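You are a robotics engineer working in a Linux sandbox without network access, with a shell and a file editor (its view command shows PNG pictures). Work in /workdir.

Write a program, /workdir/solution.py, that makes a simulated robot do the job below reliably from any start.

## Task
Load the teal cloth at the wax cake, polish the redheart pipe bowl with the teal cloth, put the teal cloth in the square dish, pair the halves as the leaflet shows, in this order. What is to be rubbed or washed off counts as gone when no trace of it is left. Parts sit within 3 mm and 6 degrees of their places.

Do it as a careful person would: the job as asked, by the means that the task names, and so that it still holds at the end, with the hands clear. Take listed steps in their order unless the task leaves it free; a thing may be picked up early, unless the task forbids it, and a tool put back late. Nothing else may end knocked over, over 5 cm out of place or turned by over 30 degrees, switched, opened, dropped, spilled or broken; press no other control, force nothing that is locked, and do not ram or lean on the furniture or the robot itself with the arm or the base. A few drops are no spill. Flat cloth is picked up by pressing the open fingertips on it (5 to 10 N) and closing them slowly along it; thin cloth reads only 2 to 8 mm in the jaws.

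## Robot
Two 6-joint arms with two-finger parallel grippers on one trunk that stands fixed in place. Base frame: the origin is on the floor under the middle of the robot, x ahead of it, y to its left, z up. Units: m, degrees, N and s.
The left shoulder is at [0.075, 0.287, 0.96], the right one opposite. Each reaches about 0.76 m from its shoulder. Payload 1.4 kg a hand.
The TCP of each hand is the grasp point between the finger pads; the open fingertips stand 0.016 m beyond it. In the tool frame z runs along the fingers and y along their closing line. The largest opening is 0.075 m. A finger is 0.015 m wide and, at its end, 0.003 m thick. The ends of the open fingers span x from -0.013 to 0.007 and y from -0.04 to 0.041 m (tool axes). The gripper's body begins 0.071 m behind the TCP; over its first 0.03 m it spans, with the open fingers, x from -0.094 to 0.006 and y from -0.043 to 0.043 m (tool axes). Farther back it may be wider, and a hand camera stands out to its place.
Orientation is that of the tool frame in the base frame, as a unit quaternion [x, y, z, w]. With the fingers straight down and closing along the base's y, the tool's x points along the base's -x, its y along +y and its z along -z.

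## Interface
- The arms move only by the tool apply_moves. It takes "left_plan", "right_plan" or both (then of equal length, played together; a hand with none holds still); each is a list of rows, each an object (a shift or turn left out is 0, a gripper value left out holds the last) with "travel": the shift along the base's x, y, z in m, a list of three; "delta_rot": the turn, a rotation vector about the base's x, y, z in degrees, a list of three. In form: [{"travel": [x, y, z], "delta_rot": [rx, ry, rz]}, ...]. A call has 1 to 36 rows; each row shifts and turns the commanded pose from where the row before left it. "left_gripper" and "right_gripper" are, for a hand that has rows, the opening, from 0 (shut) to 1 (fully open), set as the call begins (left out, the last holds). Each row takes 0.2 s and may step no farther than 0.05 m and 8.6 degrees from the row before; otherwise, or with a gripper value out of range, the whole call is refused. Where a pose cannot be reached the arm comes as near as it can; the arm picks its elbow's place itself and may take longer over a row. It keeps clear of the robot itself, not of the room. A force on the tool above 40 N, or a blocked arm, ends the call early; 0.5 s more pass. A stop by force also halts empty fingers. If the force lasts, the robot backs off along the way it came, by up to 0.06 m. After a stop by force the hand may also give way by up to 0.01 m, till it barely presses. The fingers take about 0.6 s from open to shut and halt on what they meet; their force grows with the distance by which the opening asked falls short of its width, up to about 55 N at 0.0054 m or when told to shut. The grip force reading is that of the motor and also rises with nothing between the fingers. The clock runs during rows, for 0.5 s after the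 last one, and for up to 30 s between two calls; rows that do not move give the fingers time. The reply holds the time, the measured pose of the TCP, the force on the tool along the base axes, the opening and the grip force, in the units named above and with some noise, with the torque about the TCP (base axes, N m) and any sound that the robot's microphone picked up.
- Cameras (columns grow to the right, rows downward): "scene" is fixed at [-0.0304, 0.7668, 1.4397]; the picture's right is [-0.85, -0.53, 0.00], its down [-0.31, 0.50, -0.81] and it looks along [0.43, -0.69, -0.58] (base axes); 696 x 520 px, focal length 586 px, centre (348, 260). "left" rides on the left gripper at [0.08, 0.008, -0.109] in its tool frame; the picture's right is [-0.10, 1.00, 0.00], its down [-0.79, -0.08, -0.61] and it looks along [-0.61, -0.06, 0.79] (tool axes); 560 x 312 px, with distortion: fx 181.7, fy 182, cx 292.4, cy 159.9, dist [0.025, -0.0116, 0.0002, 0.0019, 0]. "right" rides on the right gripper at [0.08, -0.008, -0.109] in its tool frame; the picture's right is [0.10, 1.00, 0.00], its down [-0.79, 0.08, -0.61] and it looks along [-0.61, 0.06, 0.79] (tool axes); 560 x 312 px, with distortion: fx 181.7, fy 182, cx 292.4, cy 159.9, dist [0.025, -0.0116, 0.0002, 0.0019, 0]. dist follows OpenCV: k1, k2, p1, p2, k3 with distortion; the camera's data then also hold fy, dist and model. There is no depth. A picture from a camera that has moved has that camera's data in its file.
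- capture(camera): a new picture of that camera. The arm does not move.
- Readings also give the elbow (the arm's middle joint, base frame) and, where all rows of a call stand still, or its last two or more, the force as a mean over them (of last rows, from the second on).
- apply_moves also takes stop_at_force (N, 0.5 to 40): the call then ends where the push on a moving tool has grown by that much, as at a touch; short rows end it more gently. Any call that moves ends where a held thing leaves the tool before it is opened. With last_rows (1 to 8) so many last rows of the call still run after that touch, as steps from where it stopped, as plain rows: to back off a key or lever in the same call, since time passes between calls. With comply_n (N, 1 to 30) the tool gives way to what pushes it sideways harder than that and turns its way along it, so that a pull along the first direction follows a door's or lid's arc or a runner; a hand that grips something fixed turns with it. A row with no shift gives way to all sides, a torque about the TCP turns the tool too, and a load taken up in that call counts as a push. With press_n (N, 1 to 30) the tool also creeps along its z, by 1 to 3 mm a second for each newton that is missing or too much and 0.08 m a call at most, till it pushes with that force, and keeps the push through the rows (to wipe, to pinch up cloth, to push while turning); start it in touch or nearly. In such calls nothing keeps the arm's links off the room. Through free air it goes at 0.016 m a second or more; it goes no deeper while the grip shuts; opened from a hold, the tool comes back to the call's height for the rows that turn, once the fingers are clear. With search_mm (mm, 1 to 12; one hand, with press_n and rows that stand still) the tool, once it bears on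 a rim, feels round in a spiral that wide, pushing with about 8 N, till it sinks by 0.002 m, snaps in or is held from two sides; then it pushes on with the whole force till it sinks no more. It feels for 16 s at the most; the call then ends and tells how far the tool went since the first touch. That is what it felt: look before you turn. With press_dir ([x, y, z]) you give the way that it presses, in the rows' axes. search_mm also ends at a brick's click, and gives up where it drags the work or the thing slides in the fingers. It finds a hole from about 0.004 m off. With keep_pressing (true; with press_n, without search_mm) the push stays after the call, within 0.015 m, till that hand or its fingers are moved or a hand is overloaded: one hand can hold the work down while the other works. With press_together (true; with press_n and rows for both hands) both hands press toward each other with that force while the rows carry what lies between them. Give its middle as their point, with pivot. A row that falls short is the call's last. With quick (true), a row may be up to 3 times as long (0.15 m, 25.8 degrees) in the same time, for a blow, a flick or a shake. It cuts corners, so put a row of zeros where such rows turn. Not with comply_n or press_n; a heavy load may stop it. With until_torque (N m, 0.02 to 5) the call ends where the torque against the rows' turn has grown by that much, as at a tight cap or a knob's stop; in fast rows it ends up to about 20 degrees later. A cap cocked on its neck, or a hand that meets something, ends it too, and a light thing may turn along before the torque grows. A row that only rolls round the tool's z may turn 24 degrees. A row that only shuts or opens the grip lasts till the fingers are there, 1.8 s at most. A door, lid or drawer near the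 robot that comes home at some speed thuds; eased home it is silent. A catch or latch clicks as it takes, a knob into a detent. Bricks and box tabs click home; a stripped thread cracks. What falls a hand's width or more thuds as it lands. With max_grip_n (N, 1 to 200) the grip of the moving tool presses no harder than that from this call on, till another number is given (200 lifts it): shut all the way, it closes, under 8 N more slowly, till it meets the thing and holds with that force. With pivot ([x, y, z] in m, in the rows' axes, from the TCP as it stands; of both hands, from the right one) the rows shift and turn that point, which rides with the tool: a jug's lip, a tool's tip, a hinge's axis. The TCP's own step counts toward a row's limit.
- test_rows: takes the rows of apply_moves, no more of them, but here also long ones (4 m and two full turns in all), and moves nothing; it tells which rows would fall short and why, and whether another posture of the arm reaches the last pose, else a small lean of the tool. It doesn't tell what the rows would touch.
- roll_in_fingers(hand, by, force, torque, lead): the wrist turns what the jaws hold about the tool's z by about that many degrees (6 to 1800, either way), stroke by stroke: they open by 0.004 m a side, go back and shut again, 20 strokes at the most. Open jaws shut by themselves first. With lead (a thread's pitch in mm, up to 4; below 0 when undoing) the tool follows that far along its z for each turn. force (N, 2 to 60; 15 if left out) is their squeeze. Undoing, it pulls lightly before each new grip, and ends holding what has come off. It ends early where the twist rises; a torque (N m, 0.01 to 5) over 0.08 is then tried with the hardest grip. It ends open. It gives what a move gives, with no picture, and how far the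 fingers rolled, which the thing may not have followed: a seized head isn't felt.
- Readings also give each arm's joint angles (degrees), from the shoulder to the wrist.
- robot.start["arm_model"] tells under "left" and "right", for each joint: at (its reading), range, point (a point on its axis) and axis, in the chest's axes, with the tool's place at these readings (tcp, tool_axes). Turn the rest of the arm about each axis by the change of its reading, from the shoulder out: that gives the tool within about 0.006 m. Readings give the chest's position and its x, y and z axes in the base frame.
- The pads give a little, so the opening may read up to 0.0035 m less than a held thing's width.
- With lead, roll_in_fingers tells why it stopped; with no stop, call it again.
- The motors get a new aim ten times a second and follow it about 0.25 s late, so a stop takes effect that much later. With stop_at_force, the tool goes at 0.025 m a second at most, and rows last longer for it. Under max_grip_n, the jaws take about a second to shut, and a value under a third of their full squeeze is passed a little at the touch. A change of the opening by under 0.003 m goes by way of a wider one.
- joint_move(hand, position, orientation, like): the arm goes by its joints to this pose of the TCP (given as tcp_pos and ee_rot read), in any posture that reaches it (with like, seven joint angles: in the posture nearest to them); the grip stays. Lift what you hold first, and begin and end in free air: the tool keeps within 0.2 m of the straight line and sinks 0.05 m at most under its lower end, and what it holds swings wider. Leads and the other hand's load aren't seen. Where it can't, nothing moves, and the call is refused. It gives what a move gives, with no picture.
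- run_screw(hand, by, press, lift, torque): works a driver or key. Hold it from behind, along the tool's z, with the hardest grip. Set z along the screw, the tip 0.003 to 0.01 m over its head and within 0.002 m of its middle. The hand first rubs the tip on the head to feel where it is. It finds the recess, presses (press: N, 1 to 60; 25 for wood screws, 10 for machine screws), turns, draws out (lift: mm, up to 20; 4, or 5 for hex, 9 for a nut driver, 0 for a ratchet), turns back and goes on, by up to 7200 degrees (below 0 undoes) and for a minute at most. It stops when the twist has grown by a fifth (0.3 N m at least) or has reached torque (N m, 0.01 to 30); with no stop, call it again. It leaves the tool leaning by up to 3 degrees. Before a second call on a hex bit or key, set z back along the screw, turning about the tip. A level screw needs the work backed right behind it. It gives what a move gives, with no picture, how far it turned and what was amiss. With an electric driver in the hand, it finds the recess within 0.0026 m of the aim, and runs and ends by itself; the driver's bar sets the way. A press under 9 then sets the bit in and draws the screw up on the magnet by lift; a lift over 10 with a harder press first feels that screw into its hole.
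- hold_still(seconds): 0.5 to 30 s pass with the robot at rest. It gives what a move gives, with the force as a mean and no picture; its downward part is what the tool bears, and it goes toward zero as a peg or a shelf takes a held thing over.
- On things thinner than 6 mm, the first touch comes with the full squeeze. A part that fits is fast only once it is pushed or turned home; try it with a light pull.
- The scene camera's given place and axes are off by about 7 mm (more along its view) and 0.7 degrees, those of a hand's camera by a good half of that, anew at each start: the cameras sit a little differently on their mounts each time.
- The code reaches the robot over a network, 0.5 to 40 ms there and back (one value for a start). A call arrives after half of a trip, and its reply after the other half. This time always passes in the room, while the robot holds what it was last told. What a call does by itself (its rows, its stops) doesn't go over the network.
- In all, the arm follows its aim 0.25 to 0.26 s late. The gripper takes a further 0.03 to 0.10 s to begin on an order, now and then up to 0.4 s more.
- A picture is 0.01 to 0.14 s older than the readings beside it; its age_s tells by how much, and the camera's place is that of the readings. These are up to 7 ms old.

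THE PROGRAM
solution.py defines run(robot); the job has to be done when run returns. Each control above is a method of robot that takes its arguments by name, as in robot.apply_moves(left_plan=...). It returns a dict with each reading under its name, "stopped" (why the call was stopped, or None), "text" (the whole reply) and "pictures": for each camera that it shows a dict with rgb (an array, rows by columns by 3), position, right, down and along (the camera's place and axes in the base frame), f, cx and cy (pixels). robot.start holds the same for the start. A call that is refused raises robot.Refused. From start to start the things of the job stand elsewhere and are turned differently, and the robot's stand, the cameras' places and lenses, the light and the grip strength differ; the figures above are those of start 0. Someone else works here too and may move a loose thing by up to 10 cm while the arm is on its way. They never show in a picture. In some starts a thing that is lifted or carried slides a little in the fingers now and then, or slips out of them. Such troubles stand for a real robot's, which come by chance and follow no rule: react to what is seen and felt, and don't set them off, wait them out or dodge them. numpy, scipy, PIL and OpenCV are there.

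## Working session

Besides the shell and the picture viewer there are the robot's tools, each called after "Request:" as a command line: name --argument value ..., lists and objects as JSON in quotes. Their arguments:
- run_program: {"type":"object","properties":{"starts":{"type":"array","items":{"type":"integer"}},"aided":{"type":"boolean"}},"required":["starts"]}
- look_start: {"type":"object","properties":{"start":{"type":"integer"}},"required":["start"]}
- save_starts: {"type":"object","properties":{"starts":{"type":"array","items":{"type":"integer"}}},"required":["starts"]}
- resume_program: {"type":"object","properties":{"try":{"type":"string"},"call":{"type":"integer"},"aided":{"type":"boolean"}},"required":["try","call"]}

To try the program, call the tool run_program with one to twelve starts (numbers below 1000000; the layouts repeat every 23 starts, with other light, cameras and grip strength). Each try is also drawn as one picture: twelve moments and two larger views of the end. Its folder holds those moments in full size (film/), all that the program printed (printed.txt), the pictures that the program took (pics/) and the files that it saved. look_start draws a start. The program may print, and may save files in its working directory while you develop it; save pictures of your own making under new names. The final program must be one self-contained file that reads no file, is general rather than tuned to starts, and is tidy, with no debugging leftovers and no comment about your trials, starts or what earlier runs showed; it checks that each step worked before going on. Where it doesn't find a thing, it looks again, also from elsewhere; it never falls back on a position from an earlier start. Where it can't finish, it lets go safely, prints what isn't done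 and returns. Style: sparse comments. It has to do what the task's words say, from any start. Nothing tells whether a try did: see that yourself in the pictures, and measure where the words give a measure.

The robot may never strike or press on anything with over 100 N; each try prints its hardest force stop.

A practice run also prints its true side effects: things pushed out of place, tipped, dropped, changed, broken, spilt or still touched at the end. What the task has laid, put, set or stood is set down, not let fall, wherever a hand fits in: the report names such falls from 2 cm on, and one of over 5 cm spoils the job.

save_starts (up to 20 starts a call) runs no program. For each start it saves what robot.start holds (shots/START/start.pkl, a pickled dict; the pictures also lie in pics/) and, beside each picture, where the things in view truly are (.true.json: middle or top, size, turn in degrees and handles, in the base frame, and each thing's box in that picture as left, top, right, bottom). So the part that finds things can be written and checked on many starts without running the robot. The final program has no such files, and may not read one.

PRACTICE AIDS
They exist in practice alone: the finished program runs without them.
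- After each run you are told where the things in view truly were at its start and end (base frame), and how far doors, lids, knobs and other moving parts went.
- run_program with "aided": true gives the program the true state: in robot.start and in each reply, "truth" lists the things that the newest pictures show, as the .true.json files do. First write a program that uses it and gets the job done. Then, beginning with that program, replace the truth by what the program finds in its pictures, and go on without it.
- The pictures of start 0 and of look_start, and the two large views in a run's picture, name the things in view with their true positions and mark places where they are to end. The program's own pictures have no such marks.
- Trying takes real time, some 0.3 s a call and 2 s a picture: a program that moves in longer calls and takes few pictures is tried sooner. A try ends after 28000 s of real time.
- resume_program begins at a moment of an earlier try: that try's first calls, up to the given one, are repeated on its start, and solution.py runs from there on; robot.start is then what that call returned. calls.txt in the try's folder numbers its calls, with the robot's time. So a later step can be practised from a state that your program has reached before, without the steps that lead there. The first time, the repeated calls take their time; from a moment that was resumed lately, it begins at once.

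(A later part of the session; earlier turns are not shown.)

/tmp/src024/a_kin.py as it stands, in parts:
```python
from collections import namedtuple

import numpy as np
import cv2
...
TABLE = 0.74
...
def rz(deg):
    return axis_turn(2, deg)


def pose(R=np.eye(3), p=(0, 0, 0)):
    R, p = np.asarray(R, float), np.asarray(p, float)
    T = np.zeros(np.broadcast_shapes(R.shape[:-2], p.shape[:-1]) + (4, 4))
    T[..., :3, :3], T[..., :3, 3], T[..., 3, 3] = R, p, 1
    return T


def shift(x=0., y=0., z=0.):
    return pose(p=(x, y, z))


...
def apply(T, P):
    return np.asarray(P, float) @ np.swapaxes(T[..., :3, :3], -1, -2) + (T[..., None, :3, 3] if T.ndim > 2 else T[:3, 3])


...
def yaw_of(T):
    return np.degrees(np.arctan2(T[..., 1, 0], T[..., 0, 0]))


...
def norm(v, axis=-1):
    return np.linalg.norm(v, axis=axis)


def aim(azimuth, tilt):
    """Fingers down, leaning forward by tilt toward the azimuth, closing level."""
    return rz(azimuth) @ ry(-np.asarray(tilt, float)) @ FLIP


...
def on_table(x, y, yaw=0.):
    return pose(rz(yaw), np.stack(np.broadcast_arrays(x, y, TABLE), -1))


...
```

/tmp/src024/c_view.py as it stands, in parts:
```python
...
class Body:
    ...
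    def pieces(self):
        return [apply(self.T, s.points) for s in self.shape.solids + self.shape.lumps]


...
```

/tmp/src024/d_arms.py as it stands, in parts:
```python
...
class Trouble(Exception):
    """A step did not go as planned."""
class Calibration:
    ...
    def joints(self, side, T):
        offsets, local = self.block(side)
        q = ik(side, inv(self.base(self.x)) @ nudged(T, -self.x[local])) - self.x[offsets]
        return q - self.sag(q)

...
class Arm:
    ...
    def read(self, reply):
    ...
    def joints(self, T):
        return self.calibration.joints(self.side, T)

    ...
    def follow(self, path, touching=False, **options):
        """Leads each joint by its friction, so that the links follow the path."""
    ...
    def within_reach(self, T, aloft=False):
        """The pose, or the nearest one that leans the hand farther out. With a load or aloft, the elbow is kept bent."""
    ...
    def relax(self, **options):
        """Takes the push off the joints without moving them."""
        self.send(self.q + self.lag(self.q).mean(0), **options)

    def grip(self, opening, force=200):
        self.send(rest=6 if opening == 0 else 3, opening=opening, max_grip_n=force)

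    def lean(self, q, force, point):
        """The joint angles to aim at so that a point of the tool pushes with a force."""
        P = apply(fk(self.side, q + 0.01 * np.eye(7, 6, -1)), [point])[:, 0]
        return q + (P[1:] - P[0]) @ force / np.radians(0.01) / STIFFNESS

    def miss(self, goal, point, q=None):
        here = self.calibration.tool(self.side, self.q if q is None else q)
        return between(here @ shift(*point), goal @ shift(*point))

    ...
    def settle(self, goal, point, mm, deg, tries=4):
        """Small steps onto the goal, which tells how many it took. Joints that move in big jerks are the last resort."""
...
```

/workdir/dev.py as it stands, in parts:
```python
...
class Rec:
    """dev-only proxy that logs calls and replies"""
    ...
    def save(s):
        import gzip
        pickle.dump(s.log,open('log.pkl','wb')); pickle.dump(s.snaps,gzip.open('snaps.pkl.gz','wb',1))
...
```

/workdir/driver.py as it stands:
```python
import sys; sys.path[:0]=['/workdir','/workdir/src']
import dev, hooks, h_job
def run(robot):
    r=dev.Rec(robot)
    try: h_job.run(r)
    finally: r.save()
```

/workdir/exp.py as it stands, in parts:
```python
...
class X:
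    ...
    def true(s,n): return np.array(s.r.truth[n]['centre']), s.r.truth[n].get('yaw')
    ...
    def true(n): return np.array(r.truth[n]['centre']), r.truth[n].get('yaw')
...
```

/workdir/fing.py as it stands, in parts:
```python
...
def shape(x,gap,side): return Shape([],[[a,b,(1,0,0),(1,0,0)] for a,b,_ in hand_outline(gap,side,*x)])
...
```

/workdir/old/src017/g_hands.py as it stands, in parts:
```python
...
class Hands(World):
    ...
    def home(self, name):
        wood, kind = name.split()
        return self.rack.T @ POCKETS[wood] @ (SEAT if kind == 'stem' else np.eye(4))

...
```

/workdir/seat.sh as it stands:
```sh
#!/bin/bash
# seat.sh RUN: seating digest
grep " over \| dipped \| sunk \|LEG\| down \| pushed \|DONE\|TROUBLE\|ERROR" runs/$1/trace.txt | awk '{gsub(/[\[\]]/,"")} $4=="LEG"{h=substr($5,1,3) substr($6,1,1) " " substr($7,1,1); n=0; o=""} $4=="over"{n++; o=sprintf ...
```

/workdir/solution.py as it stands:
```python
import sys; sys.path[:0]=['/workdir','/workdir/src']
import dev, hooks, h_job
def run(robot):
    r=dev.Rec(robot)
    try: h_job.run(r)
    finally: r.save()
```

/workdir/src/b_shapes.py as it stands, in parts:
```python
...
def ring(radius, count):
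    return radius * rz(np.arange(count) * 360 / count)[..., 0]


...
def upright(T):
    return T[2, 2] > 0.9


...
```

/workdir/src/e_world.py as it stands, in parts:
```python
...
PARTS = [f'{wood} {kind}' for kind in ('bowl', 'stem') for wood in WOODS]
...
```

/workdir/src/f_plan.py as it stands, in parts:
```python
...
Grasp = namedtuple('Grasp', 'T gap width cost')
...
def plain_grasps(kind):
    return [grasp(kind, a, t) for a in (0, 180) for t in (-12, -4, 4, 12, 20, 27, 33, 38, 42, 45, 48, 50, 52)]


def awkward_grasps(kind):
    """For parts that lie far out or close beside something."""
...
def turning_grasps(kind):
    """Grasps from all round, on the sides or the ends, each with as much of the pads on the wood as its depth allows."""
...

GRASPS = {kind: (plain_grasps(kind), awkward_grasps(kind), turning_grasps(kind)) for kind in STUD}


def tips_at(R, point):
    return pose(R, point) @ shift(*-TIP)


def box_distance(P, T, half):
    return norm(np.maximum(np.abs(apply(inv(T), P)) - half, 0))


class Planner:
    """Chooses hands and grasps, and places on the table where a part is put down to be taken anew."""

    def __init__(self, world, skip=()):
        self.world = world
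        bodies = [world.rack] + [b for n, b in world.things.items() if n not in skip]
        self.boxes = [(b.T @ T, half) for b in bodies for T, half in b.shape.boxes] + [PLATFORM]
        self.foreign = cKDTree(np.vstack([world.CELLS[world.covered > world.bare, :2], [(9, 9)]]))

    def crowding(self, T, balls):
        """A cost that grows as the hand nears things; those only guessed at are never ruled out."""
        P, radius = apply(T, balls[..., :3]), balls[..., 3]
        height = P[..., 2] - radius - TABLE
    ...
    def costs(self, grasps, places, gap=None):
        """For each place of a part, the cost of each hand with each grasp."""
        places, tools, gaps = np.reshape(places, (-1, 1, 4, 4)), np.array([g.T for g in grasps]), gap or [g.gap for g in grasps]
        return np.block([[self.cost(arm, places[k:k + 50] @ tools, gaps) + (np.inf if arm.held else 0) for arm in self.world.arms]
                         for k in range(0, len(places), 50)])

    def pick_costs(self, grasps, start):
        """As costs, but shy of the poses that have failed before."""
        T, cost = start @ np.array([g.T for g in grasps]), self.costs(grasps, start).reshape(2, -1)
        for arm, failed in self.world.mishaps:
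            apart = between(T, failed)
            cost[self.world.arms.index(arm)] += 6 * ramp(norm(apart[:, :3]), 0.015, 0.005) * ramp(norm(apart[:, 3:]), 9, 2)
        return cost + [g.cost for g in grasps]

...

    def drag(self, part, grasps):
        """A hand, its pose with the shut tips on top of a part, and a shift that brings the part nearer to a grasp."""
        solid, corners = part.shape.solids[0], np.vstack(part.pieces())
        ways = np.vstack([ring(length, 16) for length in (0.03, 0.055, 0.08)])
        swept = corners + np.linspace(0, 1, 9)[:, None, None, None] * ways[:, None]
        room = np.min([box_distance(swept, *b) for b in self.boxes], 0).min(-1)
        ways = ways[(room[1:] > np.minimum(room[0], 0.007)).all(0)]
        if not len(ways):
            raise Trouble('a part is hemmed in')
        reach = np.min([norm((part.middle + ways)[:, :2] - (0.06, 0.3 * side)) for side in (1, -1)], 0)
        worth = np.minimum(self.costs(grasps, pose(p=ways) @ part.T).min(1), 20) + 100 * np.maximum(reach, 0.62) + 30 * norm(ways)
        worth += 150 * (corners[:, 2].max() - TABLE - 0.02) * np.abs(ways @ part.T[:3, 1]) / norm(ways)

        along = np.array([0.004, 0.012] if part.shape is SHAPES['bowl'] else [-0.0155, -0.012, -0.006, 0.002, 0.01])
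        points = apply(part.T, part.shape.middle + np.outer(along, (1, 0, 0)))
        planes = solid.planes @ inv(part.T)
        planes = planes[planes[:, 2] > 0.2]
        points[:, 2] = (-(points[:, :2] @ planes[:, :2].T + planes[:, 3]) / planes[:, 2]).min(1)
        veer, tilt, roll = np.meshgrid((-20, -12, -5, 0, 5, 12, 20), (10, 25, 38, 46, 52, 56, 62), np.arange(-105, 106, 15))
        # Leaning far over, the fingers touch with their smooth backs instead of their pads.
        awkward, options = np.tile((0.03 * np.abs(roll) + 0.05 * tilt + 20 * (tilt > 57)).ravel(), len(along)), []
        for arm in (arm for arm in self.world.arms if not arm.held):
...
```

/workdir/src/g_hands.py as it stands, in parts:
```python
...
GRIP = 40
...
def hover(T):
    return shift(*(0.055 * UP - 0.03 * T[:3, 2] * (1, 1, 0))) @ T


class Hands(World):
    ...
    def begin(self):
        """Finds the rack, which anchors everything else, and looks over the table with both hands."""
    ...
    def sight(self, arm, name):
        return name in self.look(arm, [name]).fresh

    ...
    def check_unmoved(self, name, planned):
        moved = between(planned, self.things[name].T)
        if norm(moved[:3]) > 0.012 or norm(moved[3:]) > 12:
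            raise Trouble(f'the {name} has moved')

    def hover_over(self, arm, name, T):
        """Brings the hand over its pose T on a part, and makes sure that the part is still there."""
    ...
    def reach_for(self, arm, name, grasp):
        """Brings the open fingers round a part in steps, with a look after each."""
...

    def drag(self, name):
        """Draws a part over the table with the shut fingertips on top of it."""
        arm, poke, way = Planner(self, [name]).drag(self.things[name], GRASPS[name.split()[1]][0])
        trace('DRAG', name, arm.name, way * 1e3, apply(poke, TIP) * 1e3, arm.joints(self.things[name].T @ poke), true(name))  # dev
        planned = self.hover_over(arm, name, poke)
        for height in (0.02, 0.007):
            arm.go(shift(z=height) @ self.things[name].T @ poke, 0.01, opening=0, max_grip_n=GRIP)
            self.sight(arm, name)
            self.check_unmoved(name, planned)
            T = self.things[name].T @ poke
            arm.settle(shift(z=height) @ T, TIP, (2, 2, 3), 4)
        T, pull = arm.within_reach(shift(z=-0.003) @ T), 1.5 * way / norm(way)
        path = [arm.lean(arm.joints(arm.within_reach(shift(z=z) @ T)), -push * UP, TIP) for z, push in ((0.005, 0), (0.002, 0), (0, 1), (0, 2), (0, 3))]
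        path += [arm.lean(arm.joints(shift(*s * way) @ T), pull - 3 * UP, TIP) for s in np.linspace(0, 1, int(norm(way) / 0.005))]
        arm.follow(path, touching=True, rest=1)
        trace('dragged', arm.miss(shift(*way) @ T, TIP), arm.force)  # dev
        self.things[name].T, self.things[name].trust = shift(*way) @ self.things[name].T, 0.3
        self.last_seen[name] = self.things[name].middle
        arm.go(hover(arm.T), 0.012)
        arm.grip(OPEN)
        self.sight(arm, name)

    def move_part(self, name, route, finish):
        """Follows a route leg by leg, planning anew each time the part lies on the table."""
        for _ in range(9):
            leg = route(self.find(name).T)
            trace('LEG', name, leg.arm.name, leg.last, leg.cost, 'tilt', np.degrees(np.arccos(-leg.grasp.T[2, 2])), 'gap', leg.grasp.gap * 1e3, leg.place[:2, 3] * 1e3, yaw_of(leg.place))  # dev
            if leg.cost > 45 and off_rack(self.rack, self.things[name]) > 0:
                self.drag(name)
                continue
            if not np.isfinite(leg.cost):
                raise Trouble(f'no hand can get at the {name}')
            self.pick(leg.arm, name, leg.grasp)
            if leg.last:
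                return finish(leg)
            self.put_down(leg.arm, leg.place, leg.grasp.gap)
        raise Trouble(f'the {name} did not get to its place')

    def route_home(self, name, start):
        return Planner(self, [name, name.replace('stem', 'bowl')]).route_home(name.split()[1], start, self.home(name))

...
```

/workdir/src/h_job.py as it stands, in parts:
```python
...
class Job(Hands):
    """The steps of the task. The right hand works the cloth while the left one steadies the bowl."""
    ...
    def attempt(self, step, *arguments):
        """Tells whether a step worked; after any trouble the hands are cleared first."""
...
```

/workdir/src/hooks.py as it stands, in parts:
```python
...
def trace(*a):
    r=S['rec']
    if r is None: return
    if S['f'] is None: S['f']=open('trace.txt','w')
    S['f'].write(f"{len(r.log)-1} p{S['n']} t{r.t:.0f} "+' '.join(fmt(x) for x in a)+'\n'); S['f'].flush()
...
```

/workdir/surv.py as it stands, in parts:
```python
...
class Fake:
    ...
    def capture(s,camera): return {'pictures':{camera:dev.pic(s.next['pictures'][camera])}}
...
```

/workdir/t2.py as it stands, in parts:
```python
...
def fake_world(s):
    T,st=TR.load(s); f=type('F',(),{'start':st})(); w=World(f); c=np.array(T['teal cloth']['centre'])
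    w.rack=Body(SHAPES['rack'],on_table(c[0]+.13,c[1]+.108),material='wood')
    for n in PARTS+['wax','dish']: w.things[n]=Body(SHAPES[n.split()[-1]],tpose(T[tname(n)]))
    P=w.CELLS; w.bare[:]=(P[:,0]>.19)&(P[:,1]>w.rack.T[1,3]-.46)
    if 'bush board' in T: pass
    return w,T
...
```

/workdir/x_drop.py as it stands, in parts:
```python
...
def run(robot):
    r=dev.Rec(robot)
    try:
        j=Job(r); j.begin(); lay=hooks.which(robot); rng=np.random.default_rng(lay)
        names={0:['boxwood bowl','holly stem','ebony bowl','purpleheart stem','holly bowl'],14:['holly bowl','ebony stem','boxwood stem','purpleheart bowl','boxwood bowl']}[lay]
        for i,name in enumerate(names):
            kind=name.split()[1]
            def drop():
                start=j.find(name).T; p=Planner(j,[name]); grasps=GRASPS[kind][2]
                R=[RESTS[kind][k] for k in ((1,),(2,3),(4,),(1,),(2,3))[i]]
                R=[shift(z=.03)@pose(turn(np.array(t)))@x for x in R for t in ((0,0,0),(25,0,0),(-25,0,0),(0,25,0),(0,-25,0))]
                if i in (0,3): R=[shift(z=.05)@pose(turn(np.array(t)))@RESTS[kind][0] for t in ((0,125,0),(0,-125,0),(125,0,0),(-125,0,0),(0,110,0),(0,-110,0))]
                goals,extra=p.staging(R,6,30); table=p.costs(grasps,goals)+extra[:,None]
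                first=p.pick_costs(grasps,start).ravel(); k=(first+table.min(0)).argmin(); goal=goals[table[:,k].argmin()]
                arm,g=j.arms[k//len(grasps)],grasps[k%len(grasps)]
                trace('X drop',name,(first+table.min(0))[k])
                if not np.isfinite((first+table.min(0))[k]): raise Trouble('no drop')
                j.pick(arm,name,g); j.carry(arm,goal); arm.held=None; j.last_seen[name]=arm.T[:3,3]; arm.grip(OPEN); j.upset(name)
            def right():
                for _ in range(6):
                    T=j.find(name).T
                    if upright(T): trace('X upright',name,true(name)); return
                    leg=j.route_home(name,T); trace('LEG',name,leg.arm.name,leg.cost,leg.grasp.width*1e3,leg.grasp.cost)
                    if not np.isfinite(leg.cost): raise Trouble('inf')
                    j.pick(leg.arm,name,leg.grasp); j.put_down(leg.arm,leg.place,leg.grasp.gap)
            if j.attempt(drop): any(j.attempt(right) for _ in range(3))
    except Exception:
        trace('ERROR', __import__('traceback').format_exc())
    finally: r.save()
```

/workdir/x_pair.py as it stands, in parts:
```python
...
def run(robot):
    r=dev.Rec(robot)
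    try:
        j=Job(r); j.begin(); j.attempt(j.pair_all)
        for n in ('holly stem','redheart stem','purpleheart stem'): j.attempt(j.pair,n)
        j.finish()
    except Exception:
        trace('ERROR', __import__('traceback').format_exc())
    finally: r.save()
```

Request:
run_program --starts '[45,8]' --aided true

```text
start 45: the program ran to its end; ended at 1902 s after 997 calls; force stops 2, the hardest at 40 N; side effects: none; picture: runs/026_start45/film.png
truly, at the start (base frame, m): teal cloth middle [0.455, -0.048, 0.742], its own corners [[0.408, -0.001, 0.742], [0.417, -0.1, 0.742], [0.501, -0.094, 0.742], [0.492, 0.005, 0.742]], 100% lying open; wax cake middle [0.352, -0.163, 0.755], turned -123.0 degrees; redheart pipe bowl middle [0.43, -0.351, 0.757], turned -71.0 degrees; square dish top [0.316, -0.332, 0.744], turned -83.0 degrees; boxwood pipe bowl middle [0.724, 0.236, 0.757], turned -174.0 degrees; boxwood pipe stem middle [0.424, -0.257, 0.745], turned -7.0 degrees; purpleheart pipe bowl middle [0.321, 0.364, 0.757], turned 48.0 degrees; purpleheart pipe stem middle [0.607, -0.143, 0.745], turned -2.0 degrees; holly pipe bowl middle [0.644, 0.25, 0.757], turned -31.0 degrees; holly pipe stem middle [0.49, -0.143, 0.745], turned 16.0 degrees; ebony pipe bowl middle [0.505, 0.149, 0.757], turned -117.0 degrees; ebony pipe stem middle [0.586, -0.256, 0.745], turned 8.0 degrees; redheart pipe stem middle [0.515, -0.21, 0.745], turned -16.0 degrees; square dish middle [0.316, -0.332, 0.748], turned -83.0 degrees
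truly, at the end (base frame, m): teal cloth middle [0.455, -0.048, 0.742], its own corners [[0.408, -0.001, 0.742], [0.417, -0.1, 0.742], [0.501, -0.094, 0.742], [0.492, 0.005, 0.742]], 100% lying open; wax cake middle [0.352, -0.163, 0.755], turned -123.0 degrees; redheart pipe bowl middle [0.585, -0.064, 0.767], turned 0.0 degrees; square dish top [0.316, -0.332, 0.744], turned -83.0 degrees; boxwood pipe bowl middle [0.773, 0.196, 0.757], turned -171.0 degrees; boxwood pipe stem middle [0.424, -0.257, 0.745], turned -7.0 degrees; purpleheart pipe bowl middle [0.585, 0.121, 0.767], turned 0.0 degrees; purpleheart pipe stem middle [0.585, 0.122, 0.783], turned -1.0 degrees; holly pipe bowl middle [0.585, 0.06, 0.767], turned -1.0 degrees; holly pipe stem middle [0.585, 0.06, 0.783], turned 0.0 degrees; ebony pipe bowl middle [0.585, -0.002, 0.767], turned 0.0 degrees; ebony pipe stem middle [0.585, -0.002, 0.783], turned 0.0 degrees; redheart pipe stem middle [0.585, -0.064, 0.783], turned 0.0 degrees; square dish middle [0.316, -0.332, 0.748], turned -83.0 degrees; small drill bush middle [0.425, 0.439, 0.758], turned -90.0 degrees; small drill bush middle [0.425, 0.481, 0.758], turned -90.0 degrees

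start 8: the program ran to its end; ended at 1016 s after 549 calls; force stops 0; side effects: none; picture: runs/026_start8/film.png
truly, at the start (base frame, m): teal cloth middle [0.455, -0.098, 0.742], its own corners [[0.408, -0.051, 0.742], [0.417, -0.15, 0.742], [0.501, -0.144, 0.742], [0.492, -0.045, 0.742]], 100% lying open; wax cake middle [0.34, -0.102, 0.755], turned -19.0 degrees; redheart pipe bowl middle [0.402, -0.364, 0.757], turned 175.0 degrees; square dish top [0.27, -0.346, 0.744], turned -128.0 degrees; boxwood pipe bowl middle [0.474, 0.185, 0.757], turned -124.0 degrees; boxwood pipe stem middle [0.384, -0.197, 0.745], turned -7.0 degrees; purpleheart pipe bowl middle [0.4, 0.204, 0.757], turned 161.0 degrees; purpleheart pipe stem middle [0.578, -0.216, 0.745], turned -6.0 degrees; holly pipe bowl middle [0.605, 0.286, 0.757], turned 84.0 degrees; holly pipe stem middle [0.464, -0.212, 0.745], turned 39.0 degrees; ebony pipe bowl middle [0.393, 0.087, 0.757], turned 17.0 degrees; ebony pipe stem middle [0.689, -0.307, 0.745], turned 10.0 degrees; redheart pipe stem middle [0.451, -0.288, 0.745], turned 5.0 degrees; small drill bush middle [0.425, 0.389, 0.758], turned -90.0 degrees; small drill bush middle [0.425, 0.431, 0.758], turned -90.0 degrees; small drill bush middle [0.465, 0.389, 0.758], turned -90.0 degrees
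truly, at the end (base frame, m): teal cloth middle [0.455, -0.098, 0.742], its own corners [[0.408, -0.051, 0.742], [0.417, -0.15, 0.742], [0.501, -0.144, 0.742], [0.492, -0.045, 0.742]], 100% lying open; wax cake middle [0.34, -0.102, 0.755], turned -19.0 degrees; redheart pipe bowl middle [0.585, -0.114, 0.767], turned 0.0 degrees; square dish top [0.27, -0.346, 0.744], turned -128.0 degrees; boxwood pipe bowl middle [0.585, 0.134, 0.767], turned 0.0 degrees; boxwood pipe stem middle [0.585, 0.135, 0.783], turned 0.0 degrees; purpleheart pipe bowl middle [0.585, 0.072, 0.767], turned 0.0 degrees; purpleheart pipe stem middle [0.585, 0.072, 0.783], turned 0.0 degrees; holly pipe bowl middle [0.585, 0.009, 0.767], turned 0.0 degrees; holly pipe stem middle [0.586, 0.008, 0.783], turned 0.0 degrees; ebony pipe bowl middle [0.585, -0.052, 0.767], turned 0.0 degrees; ebony pipe stem middle [0.585, -0.053, 0.783], turned 0.0 degrees; redheart pipe stem middle [0.585, -0.114, 0.783], turned 0.0 degrees; square dish middle [0.27, -0.346, 0.748], turned -128.0 degrees; small drill bush middle [0.425, 0.389, 0.758], turned -90.0 degrees; small drill bush middle [0.425, 0.431, 0.758], turned -90.0 degrees
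```

```bash
cd /workdir; cp driver.py solution.py; for s in 8 45; do ./seat.sh 026_start$s; done | cut -c1-120; grep "boxwood bowl\|dragged" runs/026_start45/trace.txt | grep -v seeking | cut -c1-190 | head -40
```

```text
ebob r p23 n3 x-0.0 y-0.5 s0.00 | x-9.8 y-0.4 z7.8
ebob r p26 n1 x-1.7 y0.4 s0.00 | x-13.7 y1.1 z4.0 | x1.9 y1.3 z1.1 T 0.0, -62.0, 27.0
purb r p44 n2 x1.8 y0.6 s0.00 | x-9.1 y0.3 z3.4 | x1.5 y1.1 z-0.4 T 0.0, 62.0, 27.0
boxb l p63 n2 x-1.6 y0.5 s0.00 | x-12.1 y0.5 z3.8 | x0.4 y0.1 z-0.3 T 0.0, 124.0, 27.0
redb r p82 n2 x1.2 y0.0 s0.00 | x-11.7 y0.3 z4.0 | x1.7 y0.2 z-0.4 T 0.0, -124.0, 27.0
holb l p99 n1 x-2.3 y-0.1 s0.00 | x-12.0 y0.3 z4.0 | x-0.0 y-0.3 z-0.3 T 0.0, -1.0, 27.0
boxs l p109 n2 x0.3 y0.3 s-0.38 | x-5.3 y2.8 z0.5 | x0.2 y0.9 z0.5 T 0.0, 125.0, 43.0
purs l p127 n1 x-1.6 y0.4 s-0.50 | x-7.4 y4.3 z0.0 | x1.9 y0.0 z-0.1 T 1.0, 61.0, 43.0
hols r p138 n3 x-0.7 y-0.5 s0.70 | x-5.8 y-6.3 z0.5 | x0.5 y-2.1 z0.6
hols r p144 n3 x-1.7 y-1.5 s0.69 | x-7.7 y-4.9 z1.0 | x0.5 y0.5 z0.6 T 0.0, 1.0, 43.0
ebos r p156 n4 x0.8 y0.4 s0.53 | x-5.1 y-3.7 z0.3 | x1.7 y-0.1 z0.5 T 0.0, -63.0, 43.0
reds r p167 n3 x-0.7 y-0.2 s0.38 | x-6.2 y-2.8 z-0.1 | x2.9 y0.3 z-0.2 T 0.0, -124.0, 43.0
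hols l p182 n4 x-0.9 y1.8 s-0.67 | x-7.6 y3.9 z-0.0 | x-0.1 y-1.2 z0.5 T 1.0, -2.0, 43.0
reds r p192 n2 x-0.4 y-0.3 s0.37 | x-5.1 y-2.1 z3.0 | x2.3 y0.2 z0.1 T 0.0, -124.0, 43.0
purs l p201 n1 x-1.9 y1.5 s-0.52 | x-8.1 y5.3 z1.9 | x-0.3 y1.8 z0.3
purs l p206 n2 x-0.1 y0.7 s-0.52 | x-6.0 y3.3 z2.0 | x-0.2 y0.8 z0.2 T 0.0, 62.0, 43.0

redb r p21 n1 x-1.9 y-0.3 s0.00 | x-12.9 y-0.4 z3.8 | x0.8 y0.4 z-0.6 T 0.0, -124.0, 27.0
purb l p33 n4 x1.3 y-0.5 s0.00 | x-10.9 y-0.5 z5.0 | x-0.8 y-1.3 z0.6 T 0.0, 61.0, 27.0
holb l p50 n4 x-0.7 y-0.3 s0.00 | x-11.8 y-0.1 z4.4 | x-1.6 y-0.7 z-0.0 T 1.0, -1.0, 27.0
ebob l p67 n1 x-3.0 y0.2 s0.00 | x-14.2 y-0.1 z3.8 | x0.8 y0.1 z-0.7 T 0.0, -62.0, 27.0
182 p71 t326 TROUBLE the boxwood bowl is not where it was
purs l p87 n2 x-0.5 y0.4 s-0.34 | x-6.6 y3.1 z1.3 | x1.0 y0.5 z0.5 T 0.0, 63.0, 44.0
hols l p106 n3 x0.4 y0.3 s-0.49 | x-5.4 y4.0 z0.1 | x3.5 y0.0 z0.2 T 0.0, 0.0, 44.0
ebos r p119 n4 x-2.1 y-2.3 s0.67 | x-4.8 y-6.0 z-0.1 | x2.3 y-1.7 z0.9
ebos r p126 n4 x0.1 y0.2 s0.67 | x-7.7 y-5.0 z-0.2 | x2.4 y1.2 z0.9 T 0.0, -62.0, 43.0
reds r p138 n4 x-0.6 y-0.2 s0.51 | x-6.9 y-4.1 z0.2 | x1.1 y-0.5 z0.2 T 0.0, -125.0, 44.0
482 p177 t908 TROUBLE the boxwood bowl did not get to its place
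574 p206 t1093 TROUBLE the left arm was stopped: stopped in row 13 (left hand): the force on the tool passed i
578 p207 t1104 TROUBLE the boxwood bowl is not where it was
702 p245 t1360 TROUBLE the boxwood bowl did not get to its place
820 p281 t1600 TROUBLE the boxwood bowl did not get to its place
893 p302 t1740 TROUBLE the left arm was stopped: stopped in row 14 (left hand): the force on the tool passed i
894 p302 t1743 TROUBLE these are not in their places: boxwood bowl, boxwood stem
hols l p311 n3 x-0.6 y1.0 s-0.50 | x-7.1 y4.5 z0.5 | x-0.2 y1.1 z0.4 T 0.0, 0.0, 43.0
reds r p324 n4 x-0.8 y-0.5 s0.53 | x-6.7 y-3.9 z0.6 | x2.0 y0.2 z0.6 T 0.0, -124.0, 43.0
purs l p334 n2 x-1.0 y0.4 s-0.35 | x-7.0 y2.8 z-0.2 | x0.0 y0.2 z-0.2 T 0.0, 62.0, 43.0
180 p70 t319 LEG boxwood bowl left False inf tilt 12.00 gap 52.00 [270.0 0.0] -90.00
180 p70 t319 DRAG boxwood bowl left [-80.0 0.0 0.0] [12.0 0.0 28.3] [-6805.4 77537.6 48552.3 -0.2 8.3 78.7] TRUE [199.0, 139.0, 17.0] -166.0 0
182 p71 t326 TROUBLE the boxwood bowl is not where it was
366 p141 t653 LEG boxwood bowl left False inf tilt 12.00 gap 52.00 [270.0 0.0] -90.00
366 p141 t653 DRAG boxwood bowl left [-80.0 0.0 0.0] [12.0 0.0 28.3] [-7339.1 79093.9 44788.6 3.9 -17.4 -89.4] TRUE [199.0, 139.0, 17.0] -166.0 0
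373 p144 t674 dragged [7.7 -7.9 15.6 -0.3 -3.2 -1.5] [12.2 -0.3 -2.9]
376 p145 t678 LEG boxwood bowl left False inf tilt 12.00 gap 52.00 [270.0 0.0] -90.00
376 p145 t678 DRAG boxwood bowl left [-80.0 0.0 0.0] [12.0 0.0 28.3] [-7193.2 80090.1 42303.2 5.8 -17.9 -89.3] TRUE [200.0, 139.0, 17.0] -166.0 0
385 p148 t699 dragged [6.1 -5.4 13.2 0.1 -2.4 -1.0] [12.4 0.6 -3.6]
388 p149 t703 LEG boxwood bowl left False inf tilt 12.00 gap 52.00 [270.0 0.0] -90.00
388 p149 t703 DRAG boxwood bowl left [-73.9 30.6 0.0] [12.0 0.0 28.3] [-4978.4 81191.3 42800.1 2.4 0.9 88.5] TRUE [199.0, 139.0, 17.0] -166.0 0
399 p152 t732 dragged [15.2 -2.9 25.2 -1.0 -4.4 -0.1] [10.9 -1.7 -3.9]
402 p153 t736 LEG boxwood bowl left False inf tilt 12.00 gap 52.00 [270.0 0.0] -90.00
402 p153 t736 DRAG boxwood bowl left [-80.0 0.0 0.0] [12.0 0.0 28.3] [-7363.3 79925.4 42160.0 6.5 -17.2 -89.4] TRUE [198.0, 141.0, 17.0] -167.0 0
410 p156 t761 dragged [9.0 -7.1 14.5 -0.1 -2.9 -1.4] [12.7 0.4 -3.7]
413 p157 t765 LEG boxwood bowl left False inf tilt 12.00 gap 52.00 [270.0 0.0] -90.00
413 p157 t765 DRAG boxwood bowl left [-73.9 30.6 0.0] [12.0 0.0 28.3] [-5031.0 81715.1 41829.3 3.0 1.1 88.9] TRUE [198.0, 141.0, 17.0] -167.0 0
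426 p160 t795 dragged [14.6 -1.1 25.4 -1.2 -4.5 -0.0] [10.1 -1.7 -4.6]
429 p161 t799 LEG boxwood bowl left False inf tilt 12.00 gap 52.00 [270.0 0.0] -90.00
429 p161 t799 DRAG boxwood bowl left [-73.9 30.6 0.0] [12.0 0.0 28.3] [-4877.0 80783.3 43043.8 3.1 1.5 88.6] TRUE [199.0, 142.0, 17.0] -167.0 0
437 p164 t819 dragged [14.0 -2.3 25.4 -1.3 -4.5 -0.1] [10.4 -0.9 -4.9]
440 p165 t823 LEG boxwood bowl left False inf tilt 12.00 gap 52.00 [270.0 0.0] -90.00
440 p165 t823 DRAG boxwood bowl left [-80.0 0.0 0.0] [12.0 -0.0 28.3] [-7173.8 80284.3 41316.3 7.3 -17.1 -89.4] TRUE [197.0, 143.0, 17.0] -166.0 0
451 p168 t850 dragged [8.8 -4.4 15.6 0.2 -3.4 -1.0] [13.0 0.7 -3.5]
454 p169 t854 LEG boxwood bowl left False inf tilt 12.00 gap 52.00 [270.0 0.0] -90.00
454 p169 t854 DRAG boxwood bowl left [-80.0 0.0 0.0] [12.0 0.0 28.3] [-9140.2 78706.5 45608.2 2.5 -9.6 -83.4] TRUE [195.0, 143.0, 17.0] -166.0 0
464 p172 t876 dragged [5.2 -5.7 10.8 0.0 -2.2 -0.9] [11.8 -0.1 -4.6]
467 p173 t880 LEG boxwood bowl left False inf tilt 12.00 gap 52.00 [270.0 0.0] -90.00
467 p173 t880 DRAG boxwood bowl left [-80.0 0.0 0.0] [12.0 0.0 28.3] [-9080.2 78089.3 47219.3 1.2 -9.8 -83.2] TRUE [195.0, 142.0, 17.0] -167.0 0
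479 p176 t904 dragged [4.3 -3.4 9.1 -0.2 -2.1 -1.2] [12.2 -0.4 -3.7]
482 p177 t908 TROUBLE the boxwood bowl did not get to its place
488 p179 t920 recognise boxwood bowl [94472.3 79691.1 57417.9 60.4 58.3 73.0] [767.1 187.4 754.1] -167.44 TRUE [194.0, 142.0, 17.0] -166.0 0
488 p179 t920 LEG boxwood bowl left False inf tilt 12.00 gap 52.00 [270.0 0.0] -90.00
488 p179 t920 DRAG boxwood bowl left [-73.9 30.6 0.0] [12.0 0.0 28.3] [-9335.1 76782.7 49886.3 -0.3 -9.0 -83.4] TRUE [194.0, 142.0, 17.0] -166.0 0
495 p182 t940 dragged [9.8 -1.8 17.0 -0.3 -3.1 -0.7] [11.2 -2.6 -4.2]
498 p183 t944 LEG boxwood bowl left False inf tilt 12.00 gap 52.00 [270.0 0.0] -90.00
498 p183 t944 DRAG boxwood bowl left [-80.0 0.0 0.0] [12.0 0.0 28.3] [-9199.6 78479.2 46346.7 1.8 -9.5 -83.3] TRUE [195.0, 142.0, 17.0] -167.0 0
506 p186 t964 dragged [3.7 -3.3 8.9 -0.0 -1.8 -1.0] [11.4 -0.3 -2.5]
509 p187 t968 LEG boxwood bowl left False inf tilt 12.00 gap 52.00 [270.0 0.0] -90.00
509 p187 t968 DRAG boxwood bowl left [-80.0 0.0 0.0] [12.0 0.0 28.3] [-9059.7 77685.5 47945.1 1.0 -10.0 -83.4] TRUE [194.0, 142.0, 17.0] -167.0 0
```

```bash
cd /workdir && python - <<'E'
p='src/f_plan.py'; s=open(p).read()
s=s.replace('''GRASPS = {kind: (plain_grasps(kind), awkward_grasps(kind), turning_grasps(kind)) for kind in STUD}


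def tips_at(R, point):
    return pose(R, point) @ shift(*-TIP)
''','''def tips_at(R, point):
    return pose(R, point) @ shift(*-TIP)


def nips(kind):
    """The fingertips on the two nearest corners, not quite square to them: enough to draw a part over the table."""
    points, grasps = SHAPES[kind].solids[0].points, []
    tops = points[points[:, 2] > 0.004]
    for side, skew in product((0, 180, 90, -90), (0, -10, 10, -20, 20, -30, 30)):
        corners = tops[np.argsort(tops @ rz(side)[:, 0])[:2]] @ rz(side + skew)
        for tilt, overlap, below in product((30, 40, 46, 50, 53, 55, 57, 59, 61), (0.007, 0.011, 0.016), (0.003, 0.007)):
            point = (corners[:, 0].max() + overlap, corners[:, 1].mean(), max(corners[:, 2].min() - below, 0.0075))
            cost = 0.004 * skew ** 2 + 350 * (0.016 - overlap) + 300 * (0.007 - below)
            grasps.append(Grasp(tips_at(aim(side + skew, tilt), rz(side + skew) @ point), OPEN if side % 180 else 0.06, None, cost))
    return grasps


GRASPS = {kind: (plain_grasps(kind), awkward_grasps(kind), turning_grasps(kind)) for kind in STUD}
NIPS = {kind: nips(kind) for kind in STUD}
''')
a=s.index("    def drag(self, part, grasps):")
b=s.index("        along = np.array([0.004, 0.012]")
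s=s[:a]+'''    def ways_in(self, kind, part):
        """Free shifts of a part over the table, each with the cost of grasping it afterwards."""
        ways = np.vstack([ring(length, 16) for length in (0.03, 0.055, 0.08)])
        swept = np.vstack(part.pieces()) + np.linspace(0, 1, 9)[:, None, None, None] * ways[:, None]
        room = np.min([box_distance(swept, *b) for b in self.boxes], 0).min(-1)
        ways = ways[(room[1:] > np.minimum(room[0], 0.007)).all(0)]
        if not len(ways):
            raise Trouble('a part is hemmed in')
        reach = np.min([norm((part.middle + ways)[:, :2] - (0.06, 0.3 * side)) for side in (1, -1)], 0)
        later = self.costs(GRASPS[kind][0 if upright(part.T) else 2], pose(p=ways) @ part.T).min(1)
        return ways, np.minimum(later, 20) + 100 * np.maximum(reach, 0.62) + 30 * norm(ways)

    def pull(self, kind, part):
        """A hand, a nip and the shift to make with it, or None."""
        ways, worth = self.ways_in(kind, part)
        cost, options = self.pick_costs(NIPS[kind], part.T), []
        for k, j in zip(*np.unravel_index(np.argsort(cost, None)[:12], cost.shape)):
            arm, nip = self.world.arms[k], NIPS[kind][j]
            total = cost[k, j] + worth + np.max([self.cost(arm, pose(p=s * ways) @ part.T @ nip.T, nip.gap) for s in (0.3, 0.6, 1)], 0)
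            options.append((total.min(), arm, nip, ways[total.argmin()]))
        best = min(options, key=lambda option: option[0])
        return best[1:] if upright(part.T) and best[0] < worth.min() + 60 else None

    def drag(self, kind, part):
        """A hand, its pose with the shut tips on top of a part, and the shift to make with it."""
        solid, (ways, worth) = part.shape.solids[0], self.ways_in(kind, part)
        worth += 150 * (part.pieces()[0][:, 2].max() - TABLE - 0.02) * np.abs(ways @ part.T[:3, 1]) / norm(ways)
'''+s[b:]
s=s.replace("if part.shape is SHAPES['bowl'] else [-0.0155","if kind == 'bowl' else [-0.0155")
open(p,'w').write(s)
p='src/a_kin.py'; s=open(p).read()
s=s.replace("from collections import namedtuple\n","from collections import namedtuple\nfrom itertools import product\n")
open(p,'w').write(s)

p='src/g_hands.py'; s=open(p).read()
a=s.index("    def drag(self, name):"); b=s.index("    def move_part(")
s=s[:a]+'''    def pull(self, name, arm, nip, way):
        self.reach_for(arm, name, nip)
        arm.grip(0, 15)
        trace('nipped', arm.gap * 1e3)  # dev
        if arm.gap > 0.018:
            self.mishaps.pop()
            arm.go(shift(*way + 0.003 * UP) @ arm.T, 0.006)
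        arm.relax(rest=4, opening=nip.gap)
        return way * (arm.gap > 0.018)

    def drag(self, name, arm, poke, way):
        planned = self.hover_over(arm, name, poke)
        for height in (0.02, 0.007):
            arm.go(shift(z=height) @ self.things[name].T @ poke, 0.01, opening=0, max_grip_n=GRIP)
            self.sight(arm, name)
            self.check_unmoved(name, planned)
            T = self.things[name].T @ poke
            arm.settle(shift(z=height) @ T, TIP, (2, 2, 3), 4)
        T, pull = arm.within_reach(shift(z=-0.003) @ T), 1.5 * way / norm(way)
        path = [arm.lean(arm.joints(arm.within_reach(shift(z=z) @ T)), -push * UP, TIP) for z, push in ((0.005, 0), (0.002, 0), (0, 1), (0, 2), (0, 3))]
        path += [arm.lean(arm.joints(shift(*s * way) @ T), pull - 3 * UP, TIP) for s in np.linspace(0, 1, int(norm(way) / 0.005))]
        arm.follow(path, touching=True, rest=1)
        trace('dragged', arm.miss(shift(*way) @ T, TIP), arm.force)  # dev

    def draw_in(self, name):
        """Draws a part nearer: by its corners if the fingers get round them, else with the shut tips on top of it."""
        planner, kind, part = Planner(self, [name]), name.split()[1], self.things[name]
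        pull = planner.pull(kind, part)
        arm, hold, way = pull or planner.drag(kind, part)
        trace('DRAG', name, bool(pull), arm.name, way * 1e3, apply(getattr(hold, 'cost', None) is None and hold.T.T or hold.T, TIP) * 1e3 if pull else '', [round(x) for x in arm.joints(part.T @ (hold.T if pull else hold))], true(name))  # dev
        (self.pull if pull else self.drag)(name, arm, hold, way)
        part = self.things[name]
        part.T, part.trust = shift(*way) @ part.T, 0.3
        self.last_seen[name] = part.middle
        arm.go(hover(arm.T), 0.012)
        arm.grip(OPEN)
        self.sight(arm, name)

'''+s[b:]
s=s.replace("        return way * (arm.gap > 0.018)\n","")
s=s.replace("apply(getattr(hold, 'cost', None) is None and hold.T.T or hold.T, TIP) * 1e3 if pull else ''","apply(hold.T if pull else hold, TIP) * 1e3")
s=s.replace("                self.drag(name)\n","                self.draw_in(name)\n")
open(p,'w').write(s)
E
cat > t7.py <<'E'
from t2 import *
def show(w,n,tag):
    p=Planner(w,[n]); k=n.split()[1]; b=w.things[n]; r=Planner(w,[n,n.replace('stem','bowl')]).route_home(k,b.T,w.home(n)).cost
    if r<45: return f'{tag}:ok'
    o=p.pull(k,b)
    if not o: return f'{tag}:--'
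    arm,g,way=o; G=b.T@g.T
    return f"{tag}:e{arm.joints(G)[2]:.0f}t{np.degrees(np.arccos(-G[2,2])):.0f}c{g.cost:.0f}"
for s,n in ((11,'boxwood bowl'),(12,'purpleheart stem'),(19,'holly bowl'),(22,'boxwood bowl')):
    w,T=fake_world(s); t=time.time(); print(s,w.things[n].middle,yaw_of(w.things[n].T),show(w,n,''),time.time()-t)
w,T=fake_world(22)
for n in ('boxwood bowl','boxwood stem'):
  for g in PARTS:
    if g!=n: w.things[g].T=w.home(g)
  for x in (.72,.74,.76,.775,.79):
    o=[]
    for yaw in range(0,181,20):
        w.things[n].T=on_table(x,.33,yaw); o.append(show(w,n,yaw))
    print(n,round(x-.06,3),' '.join(o))
E
python t7.py
```

```text
11 [0.77 0.24 0.75] 22.0 :e48t59c7 0.40215325355529785
12 [0.74 0.02 0.75] -2.0 :-- 0.2800467014312744
19 [0.77 0.35 0.75] 179.0 :ok 0.31496572494506836
22 [0.72 0.24 0.75] -174.0 :ok 0.3622763156890869
boxwood bowl 0.66 0:ok 20:ok 40:ok 60:ok 80:ok 100:ok 120:ok 140:ok 160:ok 180:ok
boxwood bowl 0.68 0:ok 20:ok 40:e40t57c5 60:ok 80:ok 100:ok 120:e31t57c5 140:e47t55c2 160:ok 180:ok
boxwood bowl 0.7 0:ok 20:ok 40:e45t57c4 60:ok 80:ok 100:ok 120:e30t55c2 140:e41t57c5 160:ok 180:ok
boxwood bowl 0.715 0:ok 20:ok 40:e42t61c5 60:e25t57c6 80:ok 100:ok 120:e30t57c6 140:e35t57c8 160:e40t57c3 180:ok
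boxwood bowl 0.73 0:ok 20:e34t61c3 40:e30t61c7 60:-- 80:e25t59c4 100:e26t59c5 120:-- 140:-- 160:e29t57c6 180:e37t57c4
boxwood stem 0.66 0:ok 20:ok 40:ok 60:e49t50c0 80:e57t50c0 100:e56t50c0 120:e40t53c4 140:ok 160:ok 180:ok
boxwood stem 0.68 0:ok 20:ok 40:e36t53c5 60:e41t53c0 80:e43t50c0 100:e41t50c0 120:e31t55c8 140:e40t53c2 160:ok 180:ok
boxwood stem 0.7 0:ok 20:ok 40:e34t53c4 60:e33t53c5 80:e42t53c3 100:e36t53c2 120:e24t53c3 140:e37t55c7 160:e40t55c2 180:ok
boxwood stem 0.715 0:ok 20:ok 40:e24t53c7 60:-- 80:-- 100:-- 120:-- 140:e30t57c8 160:e33t55c5 180:e37t55c3
boxwood stem 0.73 0:-- 20:-- 40:-- 60:-- 80:-- 100:-- 120:-- 140:-- 160:-- 180:e31t57c4
```

```bash
cd /workdir && sed -n 176,186p runs/026_start45/calls.txt | cut -c1-100; cat > x_far.py <<'E'
import sys; sys.path[:0]=['/workdir','/workdir/src']
import dev, hooks
from h_job import *
def run(robot):
    st=dict(robot.start); pics={}
    for c in ('scene','left','right'):
        o=robot.capture(camera=c); pics.update(o['pictures'])
    st=dict(robot.hold_still(seconds=.5)); st['pictures']=pics; st['truth']=o.get('truth',[]); robot.start=st
    r=dev.Rec(robot); r.first['teal cloth']={'centre':[.455,-.048,.742]}
    try:
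        j=Job(r); j.begin()
        any(j.attempt(j.pair,'boxwood bowl') for _ in range(3))
    except Exception:
        trace('ERROR', __import__('traceback').format_exc())
    finally: r.save()
E
cp x_far.py solution.py
```

```text
176 313.5 s apply_moves
177 313.5 s capture
178 316.6 s apply_moves
179 319.2 s apply_moves
180 319.2 s capture
181 325.6 s apply_moves
182 325.7 s capture
183 328.9 s apply_moves
184 334.6 s apply_moves
185 339.3 s apply_moves
186 339.3 s capture
```

Request:
resume_program --try "026_start45" --call 183 --aided true

```text
start 45: the program ran to its end; ended at 677 s after 167 calls; force stops 0; side effects: none; picture: runs/027_start45/film.png
truly, at the start (base frame, m): teal cloth middle [0.455, -0.048, 0.742], its own corners [[0.408, -0.001, 0.742], [0.417, -0.1, 0.742], [0.501, -0.094, 0.742], [0.492, 0.005, 0.742]], 100% lying open; wax cake middle [0.352, -0.163, 0.755], turned -123.0 degrees; redheart pipe bowl middle [0.43, -0.351, 0.757], turned -71.0 degrees; square dish top [0.316, -0.332, 0.744], turned -83.0 degrees; boxwood pipe bowl middle [0.724, 0.236, 0.757], turned -174.0 degrees; boxwood pipe stem middle [0.424, -0.257, 0.745], turned -7.0 degrees; purpleheart pipe bowl middle [0.321, 0.364, 0.757], turned 48.0 degrees; purpleheart pipe stem middle [0.607, -0.143, 0.745], turned -2.0 degrees; holly pipe bowl middle [0.644, 0.25, 0.757], turned -31.0 degrees; holly pipe stem middle [0.49, -0.143, 0.745], turned 16.0 degrees; ebony pipe bowl middle [0.505, 0.149, 0.757], turned -117.0 degrees; ebony pipe stem middle [0.586, -0.256, 0.745], turned 8.0 degrees; redheart pipe stem middle [0.515, -0.21, 0.745], turned -16.0 degrees; square dish middle [0.316, -0.332, 0.748], turned -83.0 degrees
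truly, at the end (base frame, m): teal cloth middle [0.455, -0.048, 0.742], its own corners [[0.408, -0.001, 0.742], [0.417, -0.1, 0.742], [0.501, -0.094, 0.742], [0.492, 0.005, 0.742]], 100% lying open; wax cake middle [0.352, -0.163, 0.755], turned -123.0 degrees; redheart pipe bowl middle [0.585, -0.064, 0.767], turned 0.0 degrees; square dish top [0.316, -0.332, 0.744], turned -83.0 degrees; boxwood pipe bowl middle [0.779, 0.201, 0.757], turned -167.0 degrees; boxwood pipe stem middle [0.424, -0.257, 0.745], turned -7.0 degrees; purpleheart pipe bowl middle [0.585, 0.122, 0.767], turned 0.0 degrees; holly pipe bowl middle [0.586, 0.059, 0.767], turned 0.0 degrees; holly pipe stem middle [0.49, -0.143, 0.745], turned 16.0 degrees; ebony pipe bowl middle [0.585, -0.002, 0.767], turned 0.0 degrees; ebony pipe stem middle [0.586, -0.256, 0.745], turned 8.0 degrees; redheart pipe stem middle [0.515, -0.21, 0.745], turned -16.0 degrees; square dish middle [0.316, -0.332, 0.748], turned -83.0 degrees; leaflet middle [0.791, -0.058, 0.873], turned -94.0 degrees; thumb nut middle [0.567, 0.435, 0.769], turned -90.0 degrees; large drill bush middle [0.515, 0.435, 0.758], turned -90.0 degrees
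```

```bash
cd /workdir; cp driver.py solution.py; grep -v survey runs/027_start45/trace.txt | cut -c1-170 | head -50
```

```text
2 p0 t333 rack [572.5 48.2 740.0] [np.float64(0.86)]
33 p14 t390 LEG boxwood bowl left False inf tilt 12.00 gap 52.00 [270.0 0.0] -90.00
33 p14 t390 DRAG boxwood bowl False left [-80.0 0.0 0.0] [12.0 0.0 28.3] [-7, 79, 44, 3, 8, 79] TRUE [199.0, 139.0, 17.0] -166.0 0
36 p15 t401 TROUBLE the boxwood bowl is not where it was
38 p15 t406 seeking boxwood bowl [769.7 184.8 754.2]
40 p16 t409 LEG boxwood bowl left False inf tilt 12.00 gap 52.00 [270.0 0.0] -90.00
40 p16 t409 DRAG boxwood bowl False left [-80.0 0.0 0.0] [12.0 0.0 28.3] [-7, 80, 43, 5, -18, -89] TRUE [199.0, 139.0, 17.0] -166.0 0
52 p19 t434 dragged [9.1 -6.6 14.9 0.0 -2.8 -1.2] [12.1 0.3 -3.3]
55 p20 t438 LEG boxwood bowl left False inf tilt 12.00 gap 52.00 [270.0 0.0] -90.00
55 p20 t438 DRAG boxwood bowl False left [-73.9 30.6 0.0] [12.0 0.0 28.3] [-5, 81, 43, 2, 1, 89] TRUE [199.0, 139.0, 17.0] -166.0 0
65 p23 t464 dragged [14.1 -1.9 25.6 -1.0 -4.2 0.2] [10.8 -1.7 -4.5]
68 p24 t468 LEG boxwood bowl left False inf tilt 12.00 gap 52.00 [270.0 0.0] -90.00
68 p24 t468 DRAG boxwood bowl False left [-80.0 0.0 0.0] [12.0 0.0 28.3] [-7, 81, 41, 7, -17, -89] TRUE [198.0, 140.0, 17.0] -167.0 0
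78 p27 t494 dragged [8.1 -6.9 15.0 -0.1 -2.8 -1.3] [12.7 -0.1 -3.8]
81 p28 t498 LEG boxwood bowl left False inf tilt 12.00 gap 52.00 [270.0 0.0] -90.00
81 p28 t498 DRAG boxwood bowl False left [-73.9 30.6 0.0] [12.0 0.0 28.3] [-5, 81, 43, 2, 2, 89] TRUE [197.0, 140.0, 17.0] -167.0 0
90 p31 t524 dragged [14.7 -2.3 25.2 -1.1 -4.0 0.0] [9.9 -2.7 -5.0]
93 p32 t528 LEG boxwood bowl left False inf tilt 12.00 gap 52.00 [270.0 0.0] -90.00
93 p32 t528 DRAG boxwood bowl False left [-80.0 0.0 0.0] [12.0 0.0 28.3] [-7, 79, 45, 3, 8, 79] TRUE [196.0, 142.0, 17.0] -167.0 0
101 p35 t548 dragged [8.9 -17.4 21.5 -1.7 -3.2 -2.9] [10.8 1.3 -4.1]
104 p36 t552 LEG boxwood bowl left False inf tilt 12.00 gap 52.00 [270.0 0.0] -90.00
104 p36 t552 DRAG boxwood bowl False left [-80.0 0.0 0.0] [12.0 -0.0 28.3] [-9, 77, 47, 2, -9, -69] TRUE [196.0, 142.0, 17.0] -167.0 0
114 p39 t576 dragged [7.5 -9.0 14.0 -0.4 -2.9 -1.4] [13.3 0.4 -3.9]
117 p40 t580 LEG boxwood bowl left False inf tilt 12.00 gap 52.00 [270.0 0.0] -90.00
117 p40 t580 DRAG boxwood bowl False left [-80.0 0.0 0.0] [12.0 0.0 28.3] [-7, 78, 46, 2, 8, 78] TRUE [195.0, 142.0, 17.0] -167.0 0
125 p43 t603 dragged [11.1 -21.7 20.3 -1.9 -3.1 -3.1] [10.5 1.8 -3.8]
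128 p44 t608 LEG boxwood bowl left False inf tilt 12.00 gap 52.00 [270.0 0.0] -90.00
128 p44 t608 DRAG boxwood bowl False left [-80.0 0.0 0.0] [12.0 -0.0 28.3] [-7, 79, 46, 2, 9, 78] TRUE [195.0, 142.0, 17.0] -167.0 0
136 p47 t626 dragged [7.9 -20.3 19.5 -1.9 -2.9 -3.1] [12.0 1.3 -5.4]
139 p48 t631 LEG boxwood bowl left False inf tilt 12.00 gap 52.00 [270.0 0.0] -90.00
139 p48 t631 DRAG boxwood bowl False left [-73.9 30.6 0.0] [12.0 -0.0 28.3] [-7, 76, 52, -2, 9, 79] TRUE [194.0, 142.0, 17.0] -167.0 0
147 p51 t650 dragged [16.7 -2.4 24.0 -1.1 -4.6 0.1] [11.1 -1.7 -4.8]
150 p52 t654 TROUBLE the boxwood bowl did not get to its place
152 p52 t658 LEG boxwood bowl left False inf tilt 12.00 gap 52.00 [270.0 0.0] -90.00
152 p52 t658 DRAG boxwood bowl True left [-73.9 30.6 0.0] [10.7 6.7 19.5] [-7, 84, 31, 10, -8, -8] TRUE [194.0, 141.0, 17.0] -167.0 0
156 p54 t667 reach 0.03 False 0.94 [3.7 -3.3 7.6 0.3 0.4 -0.0]
161 p55 t673 TROUBLE the boxwood bowl has moved
```

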